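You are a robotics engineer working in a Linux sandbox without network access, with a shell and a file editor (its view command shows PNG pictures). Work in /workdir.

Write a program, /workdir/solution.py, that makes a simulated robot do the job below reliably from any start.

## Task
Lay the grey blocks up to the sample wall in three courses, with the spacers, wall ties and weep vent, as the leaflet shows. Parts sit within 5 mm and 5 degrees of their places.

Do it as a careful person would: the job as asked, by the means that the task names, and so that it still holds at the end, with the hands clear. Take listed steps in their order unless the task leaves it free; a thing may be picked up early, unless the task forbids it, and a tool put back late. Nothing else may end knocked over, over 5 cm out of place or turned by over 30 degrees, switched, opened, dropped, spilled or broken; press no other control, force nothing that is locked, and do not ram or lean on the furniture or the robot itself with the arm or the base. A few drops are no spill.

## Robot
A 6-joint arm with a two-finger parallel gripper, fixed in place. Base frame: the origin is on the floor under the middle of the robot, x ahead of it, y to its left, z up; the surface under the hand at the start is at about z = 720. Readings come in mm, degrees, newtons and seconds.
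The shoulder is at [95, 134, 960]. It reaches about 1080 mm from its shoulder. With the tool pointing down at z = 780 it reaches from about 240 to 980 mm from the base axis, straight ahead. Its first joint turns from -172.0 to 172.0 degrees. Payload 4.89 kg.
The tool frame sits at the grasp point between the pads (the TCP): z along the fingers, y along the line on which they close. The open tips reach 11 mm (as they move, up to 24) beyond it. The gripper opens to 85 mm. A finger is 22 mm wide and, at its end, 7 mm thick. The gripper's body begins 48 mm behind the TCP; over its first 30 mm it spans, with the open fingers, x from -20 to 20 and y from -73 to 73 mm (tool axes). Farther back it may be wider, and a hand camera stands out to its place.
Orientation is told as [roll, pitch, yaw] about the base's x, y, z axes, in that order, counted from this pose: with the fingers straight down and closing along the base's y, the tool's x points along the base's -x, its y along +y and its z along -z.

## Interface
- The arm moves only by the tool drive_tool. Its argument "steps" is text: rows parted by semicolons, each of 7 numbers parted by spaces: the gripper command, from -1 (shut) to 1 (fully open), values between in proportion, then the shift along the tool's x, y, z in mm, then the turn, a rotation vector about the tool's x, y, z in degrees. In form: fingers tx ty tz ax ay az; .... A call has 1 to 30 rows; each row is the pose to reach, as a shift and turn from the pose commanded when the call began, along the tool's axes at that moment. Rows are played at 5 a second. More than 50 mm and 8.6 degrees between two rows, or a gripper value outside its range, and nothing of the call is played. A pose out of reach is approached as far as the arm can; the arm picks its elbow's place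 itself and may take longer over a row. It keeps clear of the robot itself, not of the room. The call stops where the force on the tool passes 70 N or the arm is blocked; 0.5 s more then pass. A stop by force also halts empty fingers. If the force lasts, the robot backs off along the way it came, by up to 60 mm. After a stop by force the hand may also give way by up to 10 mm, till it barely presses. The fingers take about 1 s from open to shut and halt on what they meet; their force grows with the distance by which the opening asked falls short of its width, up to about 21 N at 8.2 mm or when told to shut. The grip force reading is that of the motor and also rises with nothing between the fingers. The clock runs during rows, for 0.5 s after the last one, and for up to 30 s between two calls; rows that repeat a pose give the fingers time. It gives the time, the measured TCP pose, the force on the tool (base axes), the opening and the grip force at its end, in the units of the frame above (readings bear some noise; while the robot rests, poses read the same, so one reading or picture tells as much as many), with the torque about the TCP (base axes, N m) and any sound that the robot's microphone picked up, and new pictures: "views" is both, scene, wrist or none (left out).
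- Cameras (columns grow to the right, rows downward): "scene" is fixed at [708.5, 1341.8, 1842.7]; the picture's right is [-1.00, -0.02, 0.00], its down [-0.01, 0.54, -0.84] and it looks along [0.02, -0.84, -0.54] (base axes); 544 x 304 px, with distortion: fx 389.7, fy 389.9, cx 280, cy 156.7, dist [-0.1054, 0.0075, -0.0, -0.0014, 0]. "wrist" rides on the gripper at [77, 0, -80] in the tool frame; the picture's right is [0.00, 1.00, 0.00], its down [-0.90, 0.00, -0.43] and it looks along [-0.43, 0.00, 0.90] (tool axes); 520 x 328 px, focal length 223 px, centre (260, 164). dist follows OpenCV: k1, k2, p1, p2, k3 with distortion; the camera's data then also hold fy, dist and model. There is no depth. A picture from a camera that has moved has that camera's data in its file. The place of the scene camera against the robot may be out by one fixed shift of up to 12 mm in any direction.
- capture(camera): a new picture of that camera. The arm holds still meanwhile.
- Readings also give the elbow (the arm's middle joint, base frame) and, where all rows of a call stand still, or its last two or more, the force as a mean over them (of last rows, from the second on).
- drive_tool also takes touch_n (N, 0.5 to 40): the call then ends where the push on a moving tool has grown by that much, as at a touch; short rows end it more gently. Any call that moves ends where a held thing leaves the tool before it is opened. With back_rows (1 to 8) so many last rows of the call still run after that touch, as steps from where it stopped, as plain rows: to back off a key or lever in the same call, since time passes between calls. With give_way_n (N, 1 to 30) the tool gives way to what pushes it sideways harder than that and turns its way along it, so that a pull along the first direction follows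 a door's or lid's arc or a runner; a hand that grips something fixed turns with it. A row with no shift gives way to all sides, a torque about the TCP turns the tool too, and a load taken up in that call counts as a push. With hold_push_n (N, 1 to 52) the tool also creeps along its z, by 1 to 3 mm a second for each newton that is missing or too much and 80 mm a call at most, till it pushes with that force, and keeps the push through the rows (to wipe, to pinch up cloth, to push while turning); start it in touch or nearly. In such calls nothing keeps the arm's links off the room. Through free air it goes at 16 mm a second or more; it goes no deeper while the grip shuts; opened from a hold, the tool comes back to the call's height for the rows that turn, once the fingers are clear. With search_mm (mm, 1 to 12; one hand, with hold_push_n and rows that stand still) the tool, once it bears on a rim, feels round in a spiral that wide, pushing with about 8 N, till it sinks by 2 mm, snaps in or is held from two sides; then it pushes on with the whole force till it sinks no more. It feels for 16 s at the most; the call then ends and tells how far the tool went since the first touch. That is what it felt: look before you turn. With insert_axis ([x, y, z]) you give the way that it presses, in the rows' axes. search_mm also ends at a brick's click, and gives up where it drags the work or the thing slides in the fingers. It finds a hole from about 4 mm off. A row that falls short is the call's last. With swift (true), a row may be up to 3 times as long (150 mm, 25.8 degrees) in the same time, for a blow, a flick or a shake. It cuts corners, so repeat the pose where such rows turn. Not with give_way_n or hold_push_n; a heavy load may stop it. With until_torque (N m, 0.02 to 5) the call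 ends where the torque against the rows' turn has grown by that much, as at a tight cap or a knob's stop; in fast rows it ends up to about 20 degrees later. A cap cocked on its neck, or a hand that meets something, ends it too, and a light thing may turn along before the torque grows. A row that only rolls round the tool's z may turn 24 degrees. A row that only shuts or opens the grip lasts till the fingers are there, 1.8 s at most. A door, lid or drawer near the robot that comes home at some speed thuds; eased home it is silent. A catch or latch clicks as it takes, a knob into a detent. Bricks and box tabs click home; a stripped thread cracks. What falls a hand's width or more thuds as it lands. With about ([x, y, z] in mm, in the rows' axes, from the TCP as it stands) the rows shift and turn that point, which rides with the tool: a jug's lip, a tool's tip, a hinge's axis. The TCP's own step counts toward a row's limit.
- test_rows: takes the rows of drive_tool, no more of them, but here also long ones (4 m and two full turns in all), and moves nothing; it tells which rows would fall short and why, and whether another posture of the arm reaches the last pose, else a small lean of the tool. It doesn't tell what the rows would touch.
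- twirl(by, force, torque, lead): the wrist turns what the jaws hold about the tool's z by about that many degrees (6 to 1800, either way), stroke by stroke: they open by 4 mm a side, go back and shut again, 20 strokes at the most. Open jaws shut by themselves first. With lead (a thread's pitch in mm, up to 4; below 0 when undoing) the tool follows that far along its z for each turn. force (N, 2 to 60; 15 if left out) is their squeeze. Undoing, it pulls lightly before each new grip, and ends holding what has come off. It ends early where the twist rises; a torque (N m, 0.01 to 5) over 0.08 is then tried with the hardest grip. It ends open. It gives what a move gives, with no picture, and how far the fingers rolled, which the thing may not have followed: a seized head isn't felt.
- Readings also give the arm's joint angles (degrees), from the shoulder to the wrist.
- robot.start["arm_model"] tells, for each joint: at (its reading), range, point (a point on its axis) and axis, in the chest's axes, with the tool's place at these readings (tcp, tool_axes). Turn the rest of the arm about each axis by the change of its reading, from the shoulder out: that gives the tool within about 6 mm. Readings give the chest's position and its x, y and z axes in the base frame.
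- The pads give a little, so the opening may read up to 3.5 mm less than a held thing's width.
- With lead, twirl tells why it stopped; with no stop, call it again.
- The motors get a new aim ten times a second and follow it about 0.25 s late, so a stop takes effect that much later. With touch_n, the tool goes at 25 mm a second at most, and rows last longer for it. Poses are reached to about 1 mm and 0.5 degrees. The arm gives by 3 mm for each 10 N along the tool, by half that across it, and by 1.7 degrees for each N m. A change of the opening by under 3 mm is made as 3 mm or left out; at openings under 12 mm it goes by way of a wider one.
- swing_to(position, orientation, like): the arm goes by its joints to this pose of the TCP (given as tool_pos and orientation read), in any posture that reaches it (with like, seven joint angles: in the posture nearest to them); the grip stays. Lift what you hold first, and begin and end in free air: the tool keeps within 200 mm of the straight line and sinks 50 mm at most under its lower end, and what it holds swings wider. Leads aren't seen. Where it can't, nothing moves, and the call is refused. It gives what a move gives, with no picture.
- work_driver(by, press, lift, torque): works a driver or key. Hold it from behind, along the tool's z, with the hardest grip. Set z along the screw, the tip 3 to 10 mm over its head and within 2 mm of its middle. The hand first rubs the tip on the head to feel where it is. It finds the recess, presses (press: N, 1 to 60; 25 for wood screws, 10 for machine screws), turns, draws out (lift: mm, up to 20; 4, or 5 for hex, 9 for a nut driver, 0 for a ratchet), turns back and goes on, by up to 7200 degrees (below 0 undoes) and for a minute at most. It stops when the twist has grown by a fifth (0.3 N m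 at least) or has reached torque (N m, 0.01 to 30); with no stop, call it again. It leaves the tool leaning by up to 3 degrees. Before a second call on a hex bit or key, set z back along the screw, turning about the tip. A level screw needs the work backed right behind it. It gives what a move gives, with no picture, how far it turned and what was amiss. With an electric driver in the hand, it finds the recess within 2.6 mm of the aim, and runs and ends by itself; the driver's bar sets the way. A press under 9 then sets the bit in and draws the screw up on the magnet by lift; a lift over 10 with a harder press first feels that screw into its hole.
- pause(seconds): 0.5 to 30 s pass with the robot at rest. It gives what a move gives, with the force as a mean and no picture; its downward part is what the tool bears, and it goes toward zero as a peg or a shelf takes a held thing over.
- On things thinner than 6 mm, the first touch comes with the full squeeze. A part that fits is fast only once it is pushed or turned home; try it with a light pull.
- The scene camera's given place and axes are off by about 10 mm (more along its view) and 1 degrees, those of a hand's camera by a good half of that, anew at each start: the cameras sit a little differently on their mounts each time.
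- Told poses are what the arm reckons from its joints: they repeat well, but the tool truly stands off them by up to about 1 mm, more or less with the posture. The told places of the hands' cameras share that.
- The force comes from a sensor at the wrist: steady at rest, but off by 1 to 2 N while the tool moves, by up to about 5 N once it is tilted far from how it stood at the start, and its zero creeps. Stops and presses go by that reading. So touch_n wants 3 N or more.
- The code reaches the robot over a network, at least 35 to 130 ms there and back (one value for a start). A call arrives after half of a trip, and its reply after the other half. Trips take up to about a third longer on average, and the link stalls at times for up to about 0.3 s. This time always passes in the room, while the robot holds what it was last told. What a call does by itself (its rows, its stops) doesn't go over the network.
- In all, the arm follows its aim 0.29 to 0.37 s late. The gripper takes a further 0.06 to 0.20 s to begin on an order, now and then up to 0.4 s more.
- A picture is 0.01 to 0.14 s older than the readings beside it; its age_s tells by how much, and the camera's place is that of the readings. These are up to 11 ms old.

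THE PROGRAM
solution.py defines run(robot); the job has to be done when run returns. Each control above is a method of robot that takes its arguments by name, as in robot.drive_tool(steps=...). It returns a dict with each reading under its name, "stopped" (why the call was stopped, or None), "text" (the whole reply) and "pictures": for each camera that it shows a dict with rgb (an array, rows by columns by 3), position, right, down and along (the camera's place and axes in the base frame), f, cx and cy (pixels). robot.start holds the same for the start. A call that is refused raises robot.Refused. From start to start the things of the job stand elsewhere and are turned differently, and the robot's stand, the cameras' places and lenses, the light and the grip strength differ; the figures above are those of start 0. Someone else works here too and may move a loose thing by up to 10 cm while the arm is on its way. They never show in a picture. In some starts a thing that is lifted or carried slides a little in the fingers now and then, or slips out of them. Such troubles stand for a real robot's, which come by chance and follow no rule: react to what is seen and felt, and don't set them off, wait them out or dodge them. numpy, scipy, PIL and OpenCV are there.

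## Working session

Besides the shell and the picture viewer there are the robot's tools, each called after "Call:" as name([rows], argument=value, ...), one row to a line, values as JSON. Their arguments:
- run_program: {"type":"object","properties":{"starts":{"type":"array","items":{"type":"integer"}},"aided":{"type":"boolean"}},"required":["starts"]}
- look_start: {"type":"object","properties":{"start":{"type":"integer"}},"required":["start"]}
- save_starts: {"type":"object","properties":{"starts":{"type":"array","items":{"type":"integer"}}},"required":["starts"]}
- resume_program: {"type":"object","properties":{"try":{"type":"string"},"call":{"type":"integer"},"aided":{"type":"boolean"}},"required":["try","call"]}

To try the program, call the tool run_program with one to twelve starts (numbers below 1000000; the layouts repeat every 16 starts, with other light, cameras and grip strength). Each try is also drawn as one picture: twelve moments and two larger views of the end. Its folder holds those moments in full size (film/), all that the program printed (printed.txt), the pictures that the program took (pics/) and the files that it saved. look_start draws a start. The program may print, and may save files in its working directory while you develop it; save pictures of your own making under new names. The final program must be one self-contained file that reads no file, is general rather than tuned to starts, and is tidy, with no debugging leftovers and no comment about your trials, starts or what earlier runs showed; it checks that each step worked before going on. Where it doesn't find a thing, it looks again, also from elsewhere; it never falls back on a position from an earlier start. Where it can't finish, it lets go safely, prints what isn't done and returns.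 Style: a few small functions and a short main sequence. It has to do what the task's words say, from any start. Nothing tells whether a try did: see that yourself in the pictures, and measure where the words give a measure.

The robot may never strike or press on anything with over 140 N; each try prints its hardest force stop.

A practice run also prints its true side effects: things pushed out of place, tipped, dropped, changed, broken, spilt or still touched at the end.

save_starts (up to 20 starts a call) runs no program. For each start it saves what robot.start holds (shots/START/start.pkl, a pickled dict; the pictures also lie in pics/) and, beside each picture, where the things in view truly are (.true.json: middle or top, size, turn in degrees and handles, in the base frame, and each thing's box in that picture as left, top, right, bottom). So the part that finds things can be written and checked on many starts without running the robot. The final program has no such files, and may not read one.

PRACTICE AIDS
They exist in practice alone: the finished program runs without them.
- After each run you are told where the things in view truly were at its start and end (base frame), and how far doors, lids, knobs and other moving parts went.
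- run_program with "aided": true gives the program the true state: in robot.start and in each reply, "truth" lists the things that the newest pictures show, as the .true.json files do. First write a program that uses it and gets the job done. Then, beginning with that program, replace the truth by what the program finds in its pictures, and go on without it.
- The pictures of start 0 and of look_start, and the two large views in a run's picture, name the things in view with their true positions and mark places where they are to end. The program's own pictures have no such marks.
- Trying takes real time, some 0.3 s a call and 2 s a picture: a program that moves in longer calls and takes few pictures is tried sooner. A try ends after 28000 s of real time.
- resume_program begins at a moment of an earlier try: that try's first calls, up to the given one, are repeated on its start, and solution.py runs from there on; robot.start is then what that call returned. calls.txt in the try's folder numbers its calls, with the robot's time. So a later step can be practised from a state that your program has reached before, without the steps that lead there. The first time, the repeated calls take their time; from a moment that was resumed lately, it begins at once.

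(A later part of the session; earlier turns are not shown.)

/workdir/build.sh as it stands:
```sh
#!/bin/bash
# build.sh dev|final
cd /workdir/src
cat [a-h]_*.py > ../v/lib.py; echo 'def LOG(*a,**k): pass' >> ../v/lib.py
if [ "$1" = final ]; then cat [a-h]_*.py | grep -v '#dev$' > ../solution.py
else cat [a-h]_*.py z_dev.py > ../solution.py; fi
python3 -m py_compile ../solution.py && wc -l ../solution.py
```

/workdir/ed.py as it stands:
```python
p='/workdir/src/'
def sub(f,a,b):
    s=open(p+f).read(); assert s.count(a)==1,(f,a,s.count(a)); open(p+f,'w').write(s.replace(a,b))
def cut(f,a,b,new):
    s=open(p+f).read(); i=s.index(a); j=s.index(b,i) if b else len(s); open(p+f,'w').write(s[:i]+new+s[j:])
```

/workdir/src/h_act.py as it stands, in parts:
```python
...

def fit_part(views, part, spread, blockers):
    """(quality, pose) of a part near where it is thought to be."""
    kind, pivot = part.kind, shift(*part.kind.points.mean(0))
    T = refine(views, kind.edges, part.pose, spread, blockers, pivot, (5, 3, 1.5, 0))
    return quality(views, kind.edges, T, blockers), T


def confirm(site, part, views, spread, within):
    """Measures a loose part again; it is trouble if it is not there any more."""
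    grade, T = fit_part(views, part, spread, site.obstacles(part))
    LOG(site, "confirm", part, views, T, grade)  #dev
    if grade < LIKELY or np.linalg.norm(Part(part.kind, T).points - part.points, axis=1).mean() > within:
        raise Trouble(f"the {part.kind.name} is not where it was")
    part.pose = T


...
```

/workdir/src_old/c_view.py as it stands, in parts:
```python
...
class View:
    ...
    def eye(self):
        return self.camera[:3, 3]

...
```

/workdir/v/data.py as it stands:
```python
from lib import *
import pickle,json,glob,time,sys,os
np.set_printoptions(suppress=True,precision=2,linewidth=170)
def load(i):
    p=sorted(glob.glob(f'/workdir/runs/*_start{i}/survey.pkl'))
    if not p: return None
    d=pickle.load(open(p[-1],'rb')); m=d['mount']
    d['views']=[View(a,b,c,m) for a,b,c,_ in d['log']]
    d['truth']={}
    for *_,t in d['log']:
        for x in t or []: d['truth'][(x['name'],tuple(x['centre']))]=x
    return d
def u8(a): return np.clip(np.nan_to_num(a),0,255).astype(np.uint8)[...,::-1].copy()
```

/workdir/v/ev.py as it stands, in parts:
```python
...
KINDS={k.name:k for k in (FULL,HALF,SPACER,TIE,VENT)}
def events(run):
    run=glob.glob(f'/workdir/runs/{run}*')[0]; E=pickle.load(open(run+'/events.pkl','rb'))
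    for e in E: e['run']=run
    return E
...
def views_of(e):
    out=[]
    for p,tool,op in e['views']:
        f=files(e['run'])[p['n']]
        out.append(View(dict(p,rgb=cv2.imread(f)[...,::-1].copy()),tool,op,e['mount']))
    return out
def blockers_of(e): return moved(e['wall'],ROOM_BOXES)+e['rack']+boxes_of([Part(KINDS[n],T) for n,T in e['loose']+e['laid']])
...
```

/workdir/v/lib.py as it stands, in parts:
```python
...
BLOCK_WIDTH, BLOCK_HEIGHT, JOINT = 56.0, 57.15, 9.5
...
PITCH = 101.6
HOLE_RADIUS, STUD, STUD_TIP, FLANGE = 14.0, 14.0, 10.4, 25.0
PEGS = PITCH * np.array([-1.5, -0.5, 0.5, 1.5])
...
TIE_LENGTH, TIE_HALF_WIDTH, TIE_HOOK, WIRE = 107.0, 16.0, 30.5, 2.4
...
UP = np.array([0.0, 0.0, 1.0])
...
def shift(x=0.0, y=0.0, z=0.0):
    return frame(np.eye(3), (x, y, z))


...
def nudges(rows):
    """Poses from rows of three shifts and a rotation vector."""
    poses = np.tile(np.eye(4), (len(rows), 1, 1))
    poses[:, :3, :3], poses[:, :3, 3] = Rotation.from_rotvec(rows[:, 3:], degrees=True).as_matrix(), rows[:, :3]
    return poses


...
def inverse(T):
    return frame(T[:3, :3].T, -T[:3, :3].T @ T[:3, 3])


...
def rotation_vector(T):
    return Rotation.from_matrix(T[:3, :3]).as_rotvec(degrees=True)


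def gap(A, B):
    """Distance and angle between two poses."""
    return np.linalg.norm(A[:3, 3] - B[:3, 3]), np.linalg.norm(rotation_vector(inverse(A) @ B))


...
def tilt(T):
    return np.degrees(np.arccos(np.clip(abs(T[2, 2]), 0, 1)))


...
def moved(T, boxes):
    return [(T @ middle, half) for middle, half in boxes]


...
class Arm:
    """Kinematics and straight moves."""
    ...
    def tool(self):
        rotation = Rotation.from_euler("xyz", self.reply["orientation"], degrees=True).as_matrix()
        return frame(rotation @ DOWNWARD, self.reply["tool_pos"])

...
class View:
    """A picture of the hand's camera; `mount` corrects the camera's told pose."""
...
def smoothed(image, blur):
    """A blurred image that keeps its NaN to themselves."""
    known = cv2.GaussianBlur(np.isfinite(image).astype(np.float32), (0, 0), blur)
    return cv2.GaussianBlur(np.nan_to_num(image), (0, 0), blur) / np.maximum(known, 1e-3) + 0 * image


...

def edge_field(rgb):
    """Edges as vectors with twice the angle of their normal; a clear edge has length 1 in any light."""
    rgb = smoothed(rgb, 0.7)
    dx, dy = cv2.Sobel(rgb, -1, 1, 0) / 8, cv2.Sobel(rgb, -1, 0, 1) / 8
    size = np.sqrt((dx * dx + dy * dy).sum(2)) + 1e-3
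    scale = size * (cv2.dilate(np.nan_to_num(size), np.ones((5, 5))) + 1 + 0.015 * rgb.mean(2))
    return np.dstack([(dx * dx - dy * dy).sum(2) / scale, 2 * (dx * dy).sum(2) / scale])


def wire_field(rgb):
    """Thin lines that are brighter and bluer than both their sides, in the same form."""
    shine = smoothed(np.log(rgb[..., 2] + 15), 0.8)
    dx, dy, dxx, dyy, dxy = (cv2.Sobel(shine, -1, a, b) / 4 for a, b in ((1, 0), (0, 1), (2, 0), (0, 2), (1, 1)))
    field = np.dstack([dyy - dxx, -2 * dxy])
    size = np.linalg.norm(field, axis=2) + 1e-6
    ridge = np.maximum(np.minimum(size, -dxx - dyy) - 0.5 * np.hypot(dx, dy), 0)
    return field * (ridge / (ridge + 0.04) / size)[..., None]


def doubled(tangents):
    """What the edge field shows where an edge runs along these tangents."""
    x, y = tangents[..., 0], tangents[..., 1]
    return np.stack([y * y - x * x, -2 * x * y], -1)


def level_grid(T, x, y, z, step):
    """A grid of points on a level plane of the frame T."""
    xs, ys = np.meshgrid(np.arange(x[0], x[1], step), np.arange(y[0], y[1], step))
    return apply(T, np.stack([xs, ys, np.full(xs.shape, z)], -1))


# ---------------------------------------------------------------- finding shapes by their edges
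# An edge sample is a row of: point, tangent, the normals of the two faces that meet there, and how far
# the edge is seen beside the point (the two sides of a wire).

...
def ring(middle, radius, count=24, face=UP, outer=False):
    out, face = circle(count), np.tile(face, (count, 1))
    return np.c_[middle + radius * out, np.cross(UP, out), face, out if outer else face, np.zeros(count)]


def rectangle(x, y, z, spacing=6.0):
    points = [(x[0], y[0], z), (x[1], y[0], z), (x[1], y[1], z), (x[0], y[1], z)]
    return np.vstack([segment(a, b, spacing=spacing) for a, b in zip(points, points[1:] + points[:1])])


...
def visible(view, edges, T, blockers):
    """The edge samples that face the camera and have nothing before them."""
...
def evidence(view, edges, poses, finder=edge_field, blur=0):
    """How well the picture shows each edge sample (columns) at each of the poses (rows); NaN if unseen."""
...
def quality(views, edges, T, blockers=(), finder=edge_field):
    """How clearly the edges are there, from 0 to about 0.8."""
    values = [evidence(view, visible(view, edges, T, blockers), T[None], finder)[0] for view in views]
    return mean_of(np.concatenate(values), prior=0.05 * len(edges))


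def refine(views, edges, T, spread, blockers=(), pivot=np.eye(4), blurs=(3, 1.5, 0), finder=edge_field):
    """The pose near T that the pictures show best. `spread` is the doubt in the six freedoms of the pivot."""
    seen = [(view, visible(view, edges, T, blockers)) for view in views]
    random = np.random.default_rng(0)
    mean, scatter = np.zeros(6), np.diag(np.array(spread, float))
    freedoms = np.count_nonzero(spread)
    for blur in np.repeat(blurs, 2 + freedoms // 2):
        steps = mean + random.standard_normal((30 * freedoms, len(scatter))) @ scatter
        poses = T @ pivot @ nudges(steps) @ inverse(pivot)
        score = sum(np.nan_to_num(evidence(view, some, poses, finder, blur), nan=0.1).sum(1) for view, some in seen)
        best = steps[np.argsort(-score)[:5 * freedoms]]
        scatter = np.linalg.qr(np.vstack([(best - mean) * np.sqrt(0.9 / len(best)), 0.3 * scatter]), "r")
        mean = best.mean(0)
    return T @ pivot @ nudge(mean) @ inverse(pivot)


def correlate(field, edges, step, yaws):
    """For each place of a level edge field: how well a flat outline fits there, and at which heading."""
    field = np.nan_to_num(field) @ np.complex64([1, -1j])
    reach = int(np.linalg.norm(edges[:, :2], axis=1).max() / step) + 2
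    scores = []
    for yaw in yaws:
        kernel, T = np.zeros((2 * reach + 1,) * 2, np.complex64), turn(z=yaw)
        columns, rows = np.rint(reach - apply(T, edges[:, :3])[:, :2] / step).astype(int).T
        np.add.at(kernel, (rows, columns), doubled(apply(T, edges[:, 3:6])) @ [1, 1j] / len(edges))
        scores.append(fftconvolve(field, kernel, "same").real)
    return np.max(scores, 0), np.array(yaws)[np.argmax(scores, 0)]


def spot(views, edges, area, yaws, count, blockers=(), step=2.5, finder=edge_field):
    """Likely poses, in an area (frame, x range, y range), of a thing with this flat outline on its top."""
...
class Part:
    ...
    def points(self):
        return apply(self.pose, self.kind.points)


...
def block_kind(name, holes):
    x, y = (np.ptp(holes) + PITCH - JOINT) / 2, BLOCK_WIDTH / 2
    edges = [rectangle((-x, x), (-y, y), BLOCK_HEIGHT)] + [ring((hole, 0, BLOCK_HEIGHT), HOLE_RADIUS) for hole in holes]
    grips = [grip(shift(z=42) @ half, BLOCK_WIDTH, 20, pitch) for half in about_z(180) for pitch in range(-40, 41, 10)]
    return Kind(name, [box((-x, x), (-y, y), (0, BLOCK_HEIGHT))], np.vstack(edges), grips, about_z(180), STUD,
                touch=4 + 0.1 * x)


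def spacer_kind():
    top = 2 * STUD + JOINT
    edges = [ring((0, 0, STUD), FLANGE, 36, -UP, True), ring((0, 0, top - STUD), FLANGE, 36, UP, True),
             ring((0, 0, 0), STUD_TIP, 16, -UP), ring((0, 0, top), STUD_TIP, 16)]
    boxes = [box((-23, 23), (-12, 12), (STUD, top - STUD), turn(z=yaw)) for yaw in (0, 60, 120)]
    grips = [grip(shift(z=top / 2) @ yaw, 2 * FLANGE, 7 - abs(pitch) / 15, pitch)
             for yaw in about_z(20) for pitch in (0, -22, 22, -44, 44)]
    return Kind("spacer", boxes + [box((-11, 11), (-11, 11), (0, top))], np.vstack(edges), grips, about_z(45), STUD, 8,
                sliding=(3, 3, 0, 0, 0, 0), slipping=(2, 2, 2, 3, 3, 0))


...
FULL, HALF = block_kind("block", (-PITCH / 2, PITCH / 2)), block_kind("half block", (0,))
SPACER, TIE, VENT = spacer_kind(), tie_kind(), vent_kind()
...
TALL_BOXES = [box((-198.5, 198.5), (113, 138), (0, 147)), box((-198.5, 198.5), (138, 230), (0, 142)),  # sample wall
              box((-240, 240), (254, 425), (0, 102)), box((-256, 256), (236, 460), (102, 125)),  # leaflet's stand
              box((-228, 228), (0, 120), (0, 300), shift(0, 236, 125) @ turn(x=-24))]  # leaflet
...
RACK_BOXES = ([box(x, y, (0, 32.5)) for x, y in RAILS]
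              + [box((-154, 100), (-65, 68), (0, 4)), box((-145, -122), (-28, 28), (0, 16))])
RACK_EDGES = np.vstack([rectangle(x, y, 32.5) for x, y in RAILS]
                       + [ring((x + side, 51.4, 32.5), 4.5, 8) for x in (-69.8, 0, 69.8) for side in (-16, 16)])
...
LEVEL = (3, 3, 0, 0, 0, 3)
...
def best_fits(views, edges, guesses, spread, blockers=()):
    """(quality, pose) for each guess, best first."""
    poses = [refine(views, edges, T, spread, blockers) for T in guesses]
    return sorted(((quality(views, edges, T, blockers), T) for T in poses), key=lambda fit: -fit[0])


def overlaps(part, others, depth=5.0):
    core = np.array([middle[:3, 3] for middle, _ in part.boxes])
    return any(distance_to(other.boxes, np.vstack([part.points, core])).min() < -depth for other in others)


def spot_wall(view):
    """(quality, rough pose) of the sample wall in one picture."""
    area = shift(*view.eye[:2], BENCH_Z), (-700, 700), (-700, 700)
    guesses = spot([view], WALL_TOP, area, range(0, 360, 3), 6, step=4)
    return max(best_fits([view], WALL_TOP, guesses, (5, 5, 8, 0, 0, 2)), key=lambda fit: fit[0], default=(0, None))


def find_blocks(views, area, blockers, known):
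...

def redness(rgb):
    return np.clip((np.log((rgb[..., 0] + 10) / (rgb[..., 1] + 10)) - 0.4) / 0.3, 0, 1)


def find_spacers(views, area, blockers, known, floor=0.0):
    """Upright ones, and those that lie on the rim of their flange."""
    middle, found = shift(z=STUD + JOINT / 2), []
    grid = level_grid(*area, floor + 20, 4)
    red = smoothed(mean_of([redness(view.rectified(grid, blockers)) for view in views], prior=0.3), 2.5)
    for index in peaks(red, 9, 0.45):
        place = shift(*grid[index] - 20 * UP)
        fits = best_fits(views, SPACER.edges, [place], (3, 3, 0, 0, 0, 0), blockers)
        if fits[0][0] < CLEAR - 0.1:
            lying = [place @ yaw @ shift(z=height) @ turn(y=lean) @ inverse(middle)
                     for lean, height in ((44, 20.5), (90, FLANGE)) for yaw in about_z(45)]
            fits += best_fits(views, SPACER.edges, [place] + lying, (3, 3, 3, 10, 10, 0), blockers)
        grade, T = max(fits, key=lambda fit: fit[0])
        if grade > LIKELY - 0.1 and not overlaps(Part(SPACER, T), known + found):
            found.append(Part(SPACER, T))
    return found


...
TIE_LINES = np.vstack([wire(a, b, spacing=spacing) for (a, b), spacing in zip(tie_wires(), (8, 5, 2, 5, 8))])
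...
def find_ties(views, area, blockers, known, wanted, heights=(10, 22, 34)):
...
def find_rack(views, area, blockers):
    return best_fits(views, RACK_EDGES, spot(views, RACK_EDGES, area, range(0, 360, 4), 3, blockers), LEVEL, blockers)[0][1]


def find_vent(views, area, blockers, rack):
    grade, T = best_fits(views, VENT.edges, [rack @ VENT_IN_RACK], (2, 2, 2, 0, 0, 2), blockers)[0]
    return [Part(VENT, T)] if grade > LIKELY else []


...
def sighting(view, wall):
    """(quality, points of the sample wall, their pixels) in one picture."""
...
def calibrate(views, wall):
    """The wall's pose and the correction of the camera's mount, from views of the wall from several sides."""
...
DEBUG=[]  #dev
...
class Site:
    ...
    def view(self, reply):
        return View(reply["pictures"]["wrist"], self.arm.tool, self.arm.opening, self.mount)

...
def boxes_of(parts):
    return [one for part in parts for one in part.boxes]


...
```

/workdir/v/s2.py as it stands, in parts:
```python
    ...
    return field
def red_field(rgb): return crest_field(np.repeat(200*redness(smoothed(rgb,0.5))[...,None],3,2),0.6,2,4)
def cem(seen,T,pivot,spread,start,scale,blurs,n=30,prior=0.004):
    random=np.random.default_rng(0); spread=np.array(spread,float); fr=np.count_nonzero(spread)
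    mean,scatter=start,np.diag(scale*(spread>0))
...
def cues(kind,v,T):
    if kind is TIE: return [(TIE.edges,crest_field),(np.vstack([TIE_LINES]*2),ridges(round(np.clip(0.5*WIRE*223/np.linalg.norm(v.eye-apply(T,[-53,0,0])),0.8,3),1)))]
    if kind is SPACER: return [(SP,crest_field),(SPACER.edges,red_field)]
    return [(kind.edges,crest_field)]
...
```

```bash
cd /workdir && cp -r src src_010 && python3 - <<'E'
from ed import *
cut('c_view.py','def edge_field(rgb):','def doubled(tangents):','''def edge_field(rgb):
    """Sharp edges as vectors with twice the angle of their normal; a clear edge is nearly 1 long in any light."""
    tone = smoothed(16 * np.sqrt(rgb + 10), 0.6)
    dx, dy = cv2.Sobel(tone, -1, 1, 0) / 8, cv2.Sobel(tone, -1, 0, 1) / 8
    size = np.sqrt((dx * dx + dy * dy).sum(2)) + 1e-3
    crest = np.maximum(size - smoothed(size, 1.5), 0)
    scale = crest / (crest + 0.5 + 0.1 * size) / size ** 2
    return np.dstack([(dx * dx - dy * dy).sum(2) * scale, 2 * (dx * dy).sum(2) * scale])


def redness(rgb):
    return np.clip((np.log((rgb[..., 0] + 10) / (rgb[..., 1] + 10)) - 0.4) / 0.3, 0, 1)


def red_edge_field(rgb):
    """The outlines of red things alone."""
    return edge_field(np.dstack([20 * redness(smoothed(rgb, 0.5))] * 2))


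@lru_cache
def wire_field(width=0.8):
    """A finder of lines of that width that are brighter and bluer than both their sides."""
    def finder(rgb):
        shine = smoothed(np.log(rgb[..., 2] + 15), width)
        dx, dy, dxx, dyy, dxy = (cv2.Sobel(shine, -1, a, b) / 4 * (width / 0.8) ** (a + b)
                                 for a, b in ((1, 0), (0, 1), (2, 0), (0, 2), (1, 1)))
        field = np.dstack([dyy - dxx, -2 * dxy])
        size = np.linalg.norm(field, axis=2) + 1e-6
        ridge = np.maximum(np.minimum(size, -dxx - dyy) - 0.5 * np.hypot(dx, dy), 0)
        return field * (ridge / (ridge + 0.04) / size)[..., None]
    return finder


''')
cut('c_view.py','def refine(','def correlate(','''def climb(seen, T, spread, pivot, blurs, reach=1.0, caution=0.0):
    """(score, pose) that fits best near T. `seen` lists (view, edges, finder), `spread` is the doubt in the six
    freedoms of the pivot, `reach` how many spreads wide the search starts and `caution` the price of straying."""
    def poses(steps):
        return T @ pivot @ nudges(steps * spread) @ inverse(pivot)

    def shown(steps, blur):
        return np.hstack([evidence(view, edges, poses(steps), finder, blur) for view, edges, finder in seen])

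    def score(steps, blur):
        return np.nan_to_num(shown(steps, blur), nan=0.1).sum(1) / count - caution * (steps ** 2).sum(1)
    random, freedoms = np.random.default_rng(0), np.count_nonzero(spread)
    mean, scatter = np.zeros((1, 6)), reach * np.diag(np.sign(spread))
    count = np.isfinite(shown(mean, 0)).sum() + 5
    for blur in np.repeat(blurs, 2 + freedoms // 2):
        steps = mean + random.standard_normal((30 * freedoms, 6)) @ scatter
        best = steps[np.argsort(-score(steps, blur))[:5 * freedoms]]
        scatter = np.linalg.qr(np.vstack([(best - mean) * np.sqrt(0.9 / len(best)), 0.3 * scatter]), "r")
        mean = best.mean(0, keepdims=True)
    return score(mean, 0)[0], poses(mean)[0]


def refine(views, edges, T, spread, blockers=(), pivot=np.eye(4), blurs=(3, 1.5, 0), finder=edge_field):
    return climb([(view, visible(view, edges, T, blockers), finder) for view in views], T, spread, pivot, blurs)[1]


''')
sub('a_geom.py','HOLE_RADIUS, STUD, STUD_TIP, FLANGE = 14.0, 14.0, 10.4, 25.0','HOLE_RADIUS, STUD, STUD_FOOT, STUD_TIP, FLANGE = 14.85, 14.0, 13.5, 10.4, 25.0')
sub('d_things.py','''    x, y = (np.ptp(holes) + PITCH - JOINT) / 2, BLOCK_WIDTH / 2
    edges = [rectangle((-x, x), (-y, y), BLOCK_HEIGHT)] + [ring((hole, 0, BLOCK_HEIGHT), HOLE_RADIUS) for hole in holes]
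''','''    x, y, chamfer = (np.ptp(holes) + PITCH - JOINT) / 2, BLOCK_WIDTH / 2, BLOCK_HEIGHT - 0.9
    edges = [rectangle((-x, x), (-y, y), chamfer)] + [ring((hole, 0, chamfer), HOLE_RADIUS) for hole in holes]
''')
sub('d_things.py','''ring((0, 0, 0), STUD_TIP, 16, -UP), ring((0, 0, top), STUD_TIP, 16)]''','''ring((0, 0, 0), STUD_TIP, 16, -UP), ring((0, 0, top), STUD_TIP, 16),
             ring((0, 0, STUD), STUD_FOOT, 16, -UP), ring((0, 0, top - STUD), STUD_FOOT, 16)]''')
cut('e_find.py','def redness(rgb):','def find_spacers','')
s=open(p+'e_find.py').read().replace('wire_field','wire_field()'); open(p+'e_find.py','w').write(s)
E
./build.sh dev && cd v && cat > t7.py <<'E'
from data import *
import lib
P=pickle.load(open('parts.pkl','rb'))
for i in map(int,sys.argv[1:]):
    d=load(i)
    if d is None: continue
    t=time.time(); V0=[View(*v.shot,np.zeros(6)) for v in d['views']]
    sw=[spot_wall(V0[k]) for k in range(len(V0)-17)]
    w2,m=calibrate(V0[-17:-10],sw[-1][1]); qs=[round(float(sighting(View(*v.shot,m),w2)[0]),2) for v in V0[-17:-10]]
    print(i,'spot',[round(float(s[0]),2) for s in sw],qs,'dm',m-d['mount'],(inverse(d['wall'])@w2)[:3,3],f'{time.time()-t:.0f}s'); t=time.time()
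    w=w2; V=[View(*v.shot,m) for v in d['views'][-10:]]; bl=moved(w,TALL_BOXES); area=(w,(-590,590),(-260,440))
    rk=find_rack(V,area,bl); line=f'  rack {quality(V,RACK_EDGES,rk,bl):.2f} {gap(rk,P[i]["rack"])[0]:.1f}'
    B=find_blocks(V,area,bl,[]); line+=f' blocks {len(B)} {min(quality(V,p.kind.edges,p.pose,bl) for p in B):.2f}'
    junk=[q for kind in (FULL,HALF) for q,T in best_fits(V,kind.edges,spot(V,kind.edges,area,range(0,180,4),12,bl),LEVEL,bl) if not overlaps(Part(kind,T),B)]
    line+=f' junk {max(junk,default=0):.2f}'; bl+=boxes_of(B)
    S=find_spacers(V,area,bl,B); line+=f' spacers {len(S)} {min(quality(V,SPACER.edges,p.pose,bl) for p in S):.2f} t{max(tilt(p.pose) for p in S):.0f}'
    DEBUG.clear(); T=find_ties(V,area,bl,B+S,3); line+=f' ties {len(T)} {[round(float(x[0]),2) for x in DEBUG][:8]} '+str([round(float(min(np.abs(p.points-Part(TIE,Q).points).max() for n,Q in P[i]['parts'] if n=='tie')),1) for p in T])
    vt=find_vent(V,area,bl+moved(rk,RACK_BOXES),rk); line+=f' vent {[round(float(quality(V,VENT.edges,p.pose,bl+moved(rk,RACK_BOXES))),2) for p in vt]} {time.time()-t:.0f}s'
    print(line,flush=True)
E
(python3 t7.py 0 1 2 3 4 5 6 7 > o1.txt 2>&1 &  python3 t7.py 8 9 10 11 13 14 15 > o2.txt 2>&1; wait); cat o1.txt o2.txt
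```

```text
1255 ../solution.py
0 spot [0.64, 0.7] [0.68, 0.65, 0.67, 0.65, 0.66, 0.66, 0.65] dm [ 0.03  0.04 -0.13  0.01 -0.01 -0.09] [ 0.15 -0.08  0.05] 5s
  rack 0.64 0.2 blocks 7 0.60 junk 0.39 spacers 8 0.43 t0 ties 3 [0.25, 0.55, 0.22, 0.25, 0.55, 0.23, 0.28, 0.47] [0.6, 1.1, 1.0] vent [0.42] 11s
1 spot [0.68, 0.7] [0.63, 0.62, 0.62, 0.63, 0.64, 0.64, 0.61] dm [ 0.5  -0.1  -0.   -0.01 -0.1  -0.01] [-0.03 -0.12  0.02] 6s
  rack 0.54 0.1 blocks 7 0.58 junk 0.32 spacers 8 0.45 t0 ties 3 [0.5, 0.53, 0.34, 0.28, 0.49] [0.4, 0.9, 1.5] vent [0.48] 11s
2 spot [0.69, 0.7] [0.66, 0.64, 0.66, 0.63, 0.64, 0.64, 0.63] dm [ 0.07 -0.08 -0.13 -0.01 -0.01 -0.1 ] [ 0.09 -0.06  0.04] 6s
  rack 0.56 0.2 blocks 7 0.56 junk 0.33 spacers 8 0.41 t0 ties 3 [0.21, 0.45, 0.45, 0.23, 0.49] [0.3, 0.4, 0.8] vent [0.43] 11s
3 spot [0.61, 0.64] [0.6, 0.58, 0.6, 0.54, 0.57, 0.6, 0.57] dm [-0.37  0.13 -0.32  0.01  0.06  0.04] [ 0.03 -0.3   0.38] 6s
  rack 0.48 0.4 blocks 7 0.54 junk 0.37 spacers 8 0.43 t0 ties 3 [0.51, 0.57, 0.24, 0.55] [0.7, 0.7, 1.0] vent [0.42] 11s
4 spot [0.7, 0.71] [0.67, 0.66, 0.67, 0.64, 0.66, 0.68, 0.64] dm [-0.32  0.26 -0.48  0.04  0.07  0.01] [ 0.01 -0.03  0.34] 6s
  rack 0.38 0.3 blocks 7 0.57 junk 0.38 spacers 8 0.45 t1 ties 3 [0.32, 0.59, 0.54, 0.24, 0.16, 0.49] [0.9, 0.9, 2.8] vent [0.42] 14s
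5 spot [0.48, 0.56] [0.51, 0.53, 0.53, 0.5, 0.52, 0.54, 0.51] dm [-0.2   0.01 -0.35  0.    0.02 -0.08] [ 0.17 -0.25  0.33] 5s
  rack 0.31 0.4 blocks 7 0.52 junk 0.38 spacers 8 0.38 t1 ties 3 [0.51, 0.53, 0.5] [1.6, 1.3, 0.9] vent [0.37] 13s
6 spot [0.68, 0.68, 0.21, 0.68] [0.66, 0.66, 0.66, 0.62, 0.65, 0.68, 0.65] dm [-0.27  0.09 -0.35  0.02  0.05 -0.  ] [0.02 0.   0.3 ] 7s
  rack 0.56 0.3 blocks 7 0.52 junk 0.35 spacers 8 0.44 t0 ties 3 [0.56, 0.54, 0.54, 0.23, 0.22, 0.21, 0.22, 0.47] [0.4, 1.1, 0.9] vent [0.41] 12s
7 spot [0.5, 0.64] [0.63, 0.61, 0.63, 0.59, 0.62, 0.63, 0.61] dm [ 0.33  0.1  -0.42  0.02 -0.06 -0.04] [-0.04  0.02  0.32] 5s
  rack 0.38 0.3 blocks 7 0.53 junk 0.36 spacers 8 0.40 t2 ties 3 [0.52, 0.51, 0.55] [0.7, 0.4, 0.2] vent [0.39] 12s
8 spot [0.66, 0.7] [0.68, 0.65, 0.68, 0.63, 0.65, 0.67, 0.65] dm [-0.24 -0.02 -0.18 -0.01  0.06  0.03] [-0.08 -0.05  0.14] 5s
  rack 0.38 0.1 blocks 7 0.59 junk 0.33 spacers 8 0.45 t0 ties 3 [0.54, 0.59, 0.35, 0.35, 0.28, 0.59] [0.5, 0.4, 0.5] vent [0.45] 10s
9 spot [0.7, 0.7] [0.66, 0.64, 0.67, 0.65, 0.64, 0.65, 0.62] dm [-0.02 -0.12 -0.19 -0.03  0.    0.02] [-0.06 -0.1   0.15] 6s
  rack 0.47 0.2 blocks 7 0.56 junk 0.36 spacers 8 0.48 t0 ties 3 [0.53, 0.59, 0.3, 0.52, 0.51] [1.4, 0.5, 0.9] vent [0.41] 11s
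10 spot [0.61, 0.64] [0.6, 0.58, 0.61, 0.55, 0.6, 0.6, 0.56] dm [-0.14  0.29 -0.32  0.05  0.    0.09] [-0.08 -0.27  0.36] 5s
  rack 0.53 0.4 blocks 7 0.54 junk 0.34 spacers 8 0.44 t0 ties 2 [0.41, 0.55, 0.24, 0.24, 0.32, 0.25, 0.25, 0.47] [0.8, 0.5] vent [] 21s
11 spot [0.64, 0.68] [0.66, 0.63, 0.66, 0.63, 0.66, 0.64, 0.62] dm [-0.12  0.07 -0.12  0.02  0.02  0.03] [-0.03 -0.05  0.13] 7s
  rack 0.54 0.1 blocks 7 0.56 junk 0.31 spacers 8 0.38 t1 ties 3 [0.56, 0.53, 0.32, 0.2, 0.26, 0.35, 0.28, 0.52] [0.2, 0.1, 0.1] vent [0.4] 13s
13 spot [0.63, 0.66] [0.65, 0.57, 0.59, 0.6, 0.65, 0.65, 0.64] dm [ 0.23  0.1  -0.47  0.01 -0.04  0.11] [-0.18  0.01  0.45] 5s
  rack 0.40 0.5 blocks 7 0.51 junk 0.37 spacers 8 0.41 t1 ties 2 [0.58, 0.55, 0.42, 0.42, 0.42, 0.55, 0.17, 0.55] [1.1, 1.2] vent [0.38] 23s
14 spot [0.63, 0.64] [0.64, 0.59, 0.6, 0.61, 0.63, 0.64, 0.62] dm [-0.16 -0.04 -0.32 -0.    0.04 -0.08] [0.14 0.04 0.33] 5s
  rack 0.46 0.4 blocks 7 0.53 junk 0.28 spacers 8 0.40 t2 ties 3 [0.53, 0.57, 0.57, 0.43] [0.6, 0.4, 0.7] vent [0.37] 12s
15 spot [0.63, 0.7] [0.69, 0.67, 0.67, 0.67, 0.65, 0.66, 0.66] dm [-0.06  0.4  -0.24  0.08  0.01 -0.02] [-0.01 -0.09  0.23] 5s
  rack 0.37 0.3 blocks 7 0.58 junk 0.42 spacers 8 0.43 t0 ties 3 [0.53, 0.61, 0.24, 0.37, 0.62] [1.3, 1.7, 0.6] vent [0.47] 11s
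```

```bash
cd /workdir && python3 - <<'E'
from ed import *
cut('c_view.py','def edge_field(rgb):','def redness(rgb):','''def slopes(image):
    """How steep an image is, and which way, as unit vectors with twice the angle."""
    dx, dy = cv2.Sobel(image, -1, 1, 0) / 8, cv2.Sobel(image, -1, 0, 1) / 8
    size = np.sqrt((dx * dx + dy * dy).sum(2)) + 1e-3
    return size, np.dstack([(dx * dx - dy * dy).sum(2), 2 * (dx * dy).sum(2)]) / size[..., None] ** 2


def edge_field(rgb):
    """Edges as such vectors; a clear edge has length 1 in any light."""
    size, way = slopes(smoothed(rgb, 0.7))
    return way * (size / (cv2.dilate(np.nan_to_num(size), np.ones((5, 5))) + 1 + 0.015 * rgb.mean(2)))[..., None]


def crest_field(rgb):
    """Sharp edges alone, without the soft shading that is seen from near by."""
    size, way = slopes(smoothed(16 * np.sqrt(rgb + 10), 0.6))
    crest = np.maximum(size - smoothed(size, 1.5), 0)
    return way * (crest / (crest + 0.5 + 0.1 * size))[..., None]


''')
sub('c_view.py','''def red_edge_field(rgb):
    """The outlines of red things alone."""
    return edge_field(''','''def red_field(rgb):
    """The outlines of red things alone."""
    return crest_field(''')
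cut('h_act.py','def fit_part(','def confirm(','''def cues(part, view):
    """The outlines by which a part is measured from near by, each with its finder."""
    found = [(part.kind.edges, crest_field)]
    if part.kind is SPACER:
        found.append((SPACER.edges, red_field))
    if part.kind is TIE:
        pixels = WIRE * view.focal / np.linalg.norm(view.eye - part.points.mean(0))
        found.append((np.vstack([TIE_LINES] * 2), wire_field(round(np.clip(pixels / 2, 0.8, 3), 1))))
    return found


def fit_part(views, part, spread, blockers, pivot):
    """(quality, pose) of a part; it is taken to be where it is thought to be unless elsewhere fits clearly better."""
    seen = [(view, visible(view, edges, part.pose, blockers), finder) for view in views for edges, finder in cues(part, view)]
    searches = ((1, 0), 0.25), ((3, 1.5, 0, 0), 1), ((6, 3, 1.5, 0, 0), 2)
    _, T = max((climb(seen, part.pose, spread, pivot, *search, 0.004) for search in searches), key=lambda fit: fit[0])
    return quality(views, part.kind.edges, T, blockers, crest_field), T


''')
E
./build.sh dev && cd v && (python3 t7.py 0 1 2 3 4 5 6 7 > o1.txt 2>&1 &  python3 t7.py 8 9 10 11 13 14 15 > o2.txt 2>&1; wait); cat o1.txt o2.txt | grep -v spot
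```

```text
1277 ../solution.py
  rack 0.73 0.1 blocks 7 0.68 junk 0.45 spacers 8 0.57 t0 ties 3 [0.25, 0.56, 0.23, 0.56, 0.29, 0.27, 0.49, 0.28] [0.5, 0.7, 0.7] vent [0.52] 13s
  rack 0.60 0.1 blocks 7 0.65 junk 0.34 spacers 8 0.55 t0 ties 3 [0.57, 0.54, 0.32, 0.29, 0.52] [1.0, 0.5, 1.6] vent [0.59] 10s
  rack 0.64 0.1 blocks 7 0.66 junk 0.38 spacers 8 0.54 t0 ties 3 [0.24, 0.47, 0.48, 0.23, 0.26, 0.52] [0.3, 0.3, 0.6] vent [0.54] 11s
  rack 0.54 0.3 blocks 7 0.61 junk 0.42 spacers 8 0.53 t0 ties 3 [0.54, 0.62, 0.27, 0.31, 0.58] [0.5, 0.5, 0.7] vent [0.51] 10s
  rack 0.41 0.3 blocks 7 0.64 junk 0.43 spacers 8 0.53 t0 ties 3 [0.32, 0.64, 0.58, 0.26, 0.52] [1.2, 1.0, 2.2] vent [0.51] 10s
  rack 0.39 0.4 blocks 7 0.62 junk 0.45 spacers 8 0.52 t0 ties 3 [0.58, 0.59, 0.55] [1.1, 0.9, 0.6] vent [0.48] 9s
  rack 0.65 0.1 blocks 7 0.62 junk 0.41 spacers 8 0.58 t0 ties 3 [0.61, 0.57, 0.57, 0.24, 0.25, 0.26, 0.24, 0.25] [0.3, 1.2, 0.9] vent [0.51] 11s
  rack 0.47 0.2 blocks 7 0.68 junk 0.45 spacers 8 0.55 t0 ties 3 [0.57, 0.56, 0.6] [0.3, 0.6, 0.3] vent [0.54] 9s
  rack 0.43 0.2 blocks 7 0.66 junk 0.37 spacers 8 0.57 t0 ties 3 [0.57, 0.63, 0.39, 0.33, 0.64] [0.5, 0.4, 0.6] vent [0.55] 11s
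  rack 0.51 0.2 blocks 7 0.61 junk 0.39 spacers 8 0.57 t0 ties 3 [0.55, 0.63, 0.55, 0.31, 0.53] [1.1, 0.2, 1.2] vent [0.51] 10s
  rack 0.61 0.3 blocks 7 0.66 junk 0.35 spacers 8 0.58 t0 ties 3 [0.45, 0.6, 0.26, 0.29, 0.27, 0.32, 0.29, 0.44] [0.8, 0.3, 0.3] vent [0.47] 11s
  rack 0.61 0.2 blocks 7 0.64 junk 0.25 spacers 8 0.47 t0 ties 3 [0.59, 0.56, 0.31, 0.54] [0.5, 0.2, 0.2] vent [0.51] 9s
  rack 0.48 0.4 blocks 7 0.62 junk 0.43 spacers 8 0.55 t0 ties 3 [0.64, 0.61, 0.44] [1.0, 1.1, 0.5] vent [0.51] 10s
  rack 0.55 0.4 blocks 7 0.65 junk 0.35 spacers 8 0.57 t0 ties 3 [0.58, 0.62, 0.62, 0.46] [0.6, 0.6, 0.6] vent [0.52] 10s
  rack 0.39 0.2 blocks 7 0.65 junk 0.47 spacers 8 0.53 t0 ties 3 [0.57, 0.66, 0.26, 0.66] [1.4, 1.3, 0.6] vent [0.54] 10s
```

```bash
cd /workdir/v && cat > s4.py <<'E'
from ev import *
E=events('010'); rnd=np.random.default_rng(1); seenk={}
def q2(V,k,T,B):
    p=Part(k,T); return np.mean([quality([v],e,T,B,f) for v in V for e,f in cues(p,v)])
for e in E:
    if not e['part'] or e['part'][0] not in sys.argv[1].split(','): continue
    key=(e['part'][0],e['tag']); seenk[key]=seenk.get(key,0)+1
    k=KINDS[e['part'][0]]; V=views_of(e); B=blockers_of(e); T=e['part'][1]
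    if e['tag']=='held':
        if E[E.index(e)-1]['tag'].startswith('shut'): HOLD=inverse(V[0].tool)@T
        T=V[0].tool@HOLD; pivot=inverse(HOLD); spread=(3,0.4,3,2 if k is TIE else 0.4,4,0.4)
    else: pivot=shift(*k.points.mean(0)); spread=k.sliding if len(V)==1 else (2,2,3,4,3,2)
    if seenk[key]>9: continue
    q,F=fit_part(V,Part(k,T),spread,B,pivot); d=inverse(pivot)@inverse(T)@F@pivot
    bad=[]
    if e['tag']!='held':
      for i in range(6):
        a=rnd.uniform(0,6.28); P=shift(*rnd.uniform(25,60)*np.array([np.cos(a),np.sin(a),0]))@F
        if i==0: P=F@shift(40)
        g,G=fit_part(V,Part(k,P),spread,B,pivot)
        if gap(G,F)[0]>5: bad.append((round(float(g),2),round(float(q2(V,k,G,B)),2)))
    print(e['n'],e['tag'],k.name,f'q{q:.2f} {q2(V,k,F,B):.2f}',np.r_[d[:3,3],rotation_vector(d)].round(1),sorted(bad)[-3:],flush=True)
E
(python3 s4.py tie,vent > o1.txt &  python3 s4.py spacer,block > o2.txt; wait); cat o1.txt o2.txt; python3 - <<'E'
from data import *
s=pickle.load(open('../shots/0/start.pkl','rb'))
class R: start=s
a=Arm(R); print(a.upper,a.fore,a.offset,a.wrist,a.hand)
E
```

```text
97 confirm vent q0.62 0.58 [-0.2 -0.1 -0.4 -0.4 -0.1 -0. ] [(0.11, 0.12), (0.13, 0.14), (0.17, 0.17)]
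99 confirm vent q0.53 0.53 [-0.  -0.1 -0.  -0.  -0.   0.4] [(0.24, 0.24), (0.26, 0.26), (0.32, 0.32)]
127 confirm vent q0.64 0.59 [-0.5  0.3 -0.5 -0.1 -0.1  0. ] [(0.07, 0.06), (0.09, 0.07), (0.17, 0.18)]
129 confirm vent q0.57 0.57 [-0.1 -0.   0.  -0.  -0.   0.2] [(0.21, 0.21), (0.33, 0.33), (0.35, 0.35)]
132 confirm vent q0.53 0.53 [ 0.5 -0.2  0.  -0.   0.   0.5] [(0.23, 0.23), (0.29, 0.29), (0.32, 0.32)]
160 confirm vent q0.64 0.60 [-0.8  0.1  0.4 -0.1 -0.2 -0.4] [(0.13, 0.13), (0.15, 0.12), (0.16, 0.16)]
162 confirm vent q0.54 0.54 [ 0.1 -0.1 -0.   0.   0.  -0.3] [(0.19, 0.19), (0.23, 0.23), (0.35, 0.35)]
190 confirm vent q0.63 0.58 [-0.1 -0.3 -0.  -0.2 -0.2 -0.1] [(0.15, 0.16), (0.17, 0.17), (0.23, 0.24)]
192 confirm vent q0.54 0.54 [ 0.1 -0.1 -0.  -0.   0.  -0.5] [(0.23, 0.23), (0.3, 0.3), (0.38, 0.38)]
199 held vent q0.49 0.49 [-0.6 -0.5  1.6 -0.2 -0.4 -0.4] []
203 held vent q0.44 0.44 [ 0.4 -0.6  0.1 -0.1 -0.2 -0.2] []
671 confirm tie q0.30 0.46 [-0.3 -0.1 -0.6 -0.5  0.7 -0. ] [(0.09, 0.15), (0.11, 0.17), (0.14, 0.23)]
700 confirm tie q0.32 0.46 [-1.9 -0.6 -1.2 -0.  -0.1  0.4] [(0.11, 0.16), (0.12, 0.18), (0.15, 0.21)]
702 confirm tie q0.35 0.43 [-0.6 -1.2 -0.   0.   0.  -0.2] [(0.17, 0.2), (0.22, 0.31), (0.25, 0.24)]
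705 confirm tie q0.29 0.34 [ 0.8 -3.   0.  -0.  -0.   1.1] [(0.14, 0.18), (0.26, 0.34), (0.29, 0.33)]
709 held tie q0.38 0.44 [ 0.9 -0.2 -6.   0.3  2.1  0.1] []
713 held tie q0.37 0.48 [ 1.7 -0.3 -7.8  0.   0.6 -0. ] []
715 held tie q0.35 0.44 [ 1.1 -0.3 -6.2  0.7  1.5  0.2] []
718 held tie q0.46 0.50 [ 0.9 -0.3 -6.9  1.1  1.1  0.2] []
722 held tie q0.38 0.39 [ 2.9  0.1 -6.7  1.1  1.5  0.3] []
724 held tie q0.42 0.49 [ 0.6 -0.  -5.5  0.8  1.3  0.1] []
728 held tie q0.35 0.49 [ 0.6  0.1 -6.5  1.   1.9  0.1] []
730 held tie q0.45 0.51 [ 0.4  0.1 -5.7  1.   1.6  0.1] []
734 held tie q0.37 0.39 [ 3.6 -0.  -7.4  1.6  0.1  0.2] []
40 confirm spacer q0.46 0.38 [0.5 0.2 0.  0.  0.  0. ] [(0.03, 0.02), (0.04, 0.02), (0.1, 0.06)]
43 confirm spacer q0.34 0.29 [0.3 0.4 0.  0.  0.  0. ] [(0.03, 0.02), (0.03, 0.02), (0.04, 0.03)]
47 held spacer q0.42 0.33 [ 0.6  0.1 -1.3 -0.2 -1.1  0.1] []
51 held spacer q0.39 0.32 [ 0.9  0.  -1.9 -0.3 -0.9  0.1] []
53 held spacer q0.40 0.29 [ 1.2 -0.  -1.8 -0.2 -0.9  0. ] []
57 held spacer q0.43 0.34 [ 1.2  0.2 -2.3 -0.3 -0.8  0. ] []
61 confirm block q0.62 0.62 [-0.6  0.8 -0.   0.   0.   0. ] [(0.07, 0.07), (0.26, 0.26), (0.32, 0.32)]
64 confirm block q0.56 0.56 [-0.7  0.  -0.   0.   0.  -0. ] [(0.09, 0.09), (0.23, 0.23), (0.24, 0.24)]
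68 held block q0.59 0.59 [ 1.   0.9  0.4  0.  -0.6 -0.1] []
72 held block q0.57 0.57 [ 1.5  1.1  0.7 -0.1 -1.5 -0. ] []
75 confirm block q0.58 0.58 [-0.5 -0.5 -0.   0.   0.  -0.1] [(0.22, 0.22), (0.25, 0.25), (0.28, 0.28)]
77 confirm block q0.61 0.61 [-1.   0.4 -0.   0.   0.   0.1] [(0.24, 0.24), (0.25, 0.25), (0.3, 0.3)]
80 confirm block q0.57 0.57 [ 1.  -0.5 -0.   0.   0.   0. ] [(0.19, 0.19), (0.24, 0.24), (0.24, 0.24)]
84 held block q0.47 0.47 [-1.1  0.4  0.5  0.1  0.4  0.2] []
88 held block q0.51 0.51 [-1.2  0.8  0.5  0.1  0.3  0.2] []
91 confirm block q0.60 0.60 [ 1.   0.6 -0.   0.   0.   0. ] [(0.09, 0.09), (0.09, 0.09), (0.22, 0.22)]
208 confirm spacer q0.44 0.38 [-0.5  0.3  0.   0.   0.   0. ] [(0.04, 0.03), (0.05, 0.03), (0.06, 0.03)]
211 confirm spacer q0.36 0.34 [-0.4 -0.6  0.   0.   0.   0. ] [(0.05, 0.03), (0.06, 0.03), (0.06, 0.03)]
235 confirm spacer q0.47 0.40 [0.2 0.7 0.  0.  0.  0. ] [(0.03, 0.02), (0.04, 0.03), (0.07, 0.03)]
238 confirm spacer q0.36 0.33 [0.1 0.3 0.  0.  0.  0. ] [(0.03, 0.01), (0.03, 0.02), (0.06, 0.04)]
262 confirm spacer q0.47 0.39 [-0.3  0.7  0.   0.   0.   0. ] [(0.04, 0.03), (0.05, 0.03), (0.06, 0.04)]
265 confirm spacer q0.36 0.32 [-0.7 -1.9  0.   0.   0.   0. ] [(0.09, 0.06), (0.12, 0.06), (0.12, 0.06)]
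289 confirm spacer q0.48 0.41 [0.1 0.2 0.  0.  0.  0. ] [(0.05, 0.02), (0.05, 0.04), (0.07, 0.03)]
296 held spacer q0.42 0.32 [ 0.4 -0.7 -0.8  0.3  0.1  0. ] []
300 held spacer q0.39 0.33 [ 0.7 -0.4 -0.7  0.1  0.3  0.1] []
302 held spacer q0.39 0.33 [ 0.7 -0.8 -0.7  0.2  0.4  0. ] []
306 held spacer q0.36 0.31 [ 0.8 -0.7 -1.   0.3  0.2  0. ] []
318 held spacer q0.37 0.30 [-0.3 -0.7 -1.3  0.2  0.8 -0. ] []
424.9627655131388 391.9144928429651 133.94612 100.08532999999996 242.09544
```

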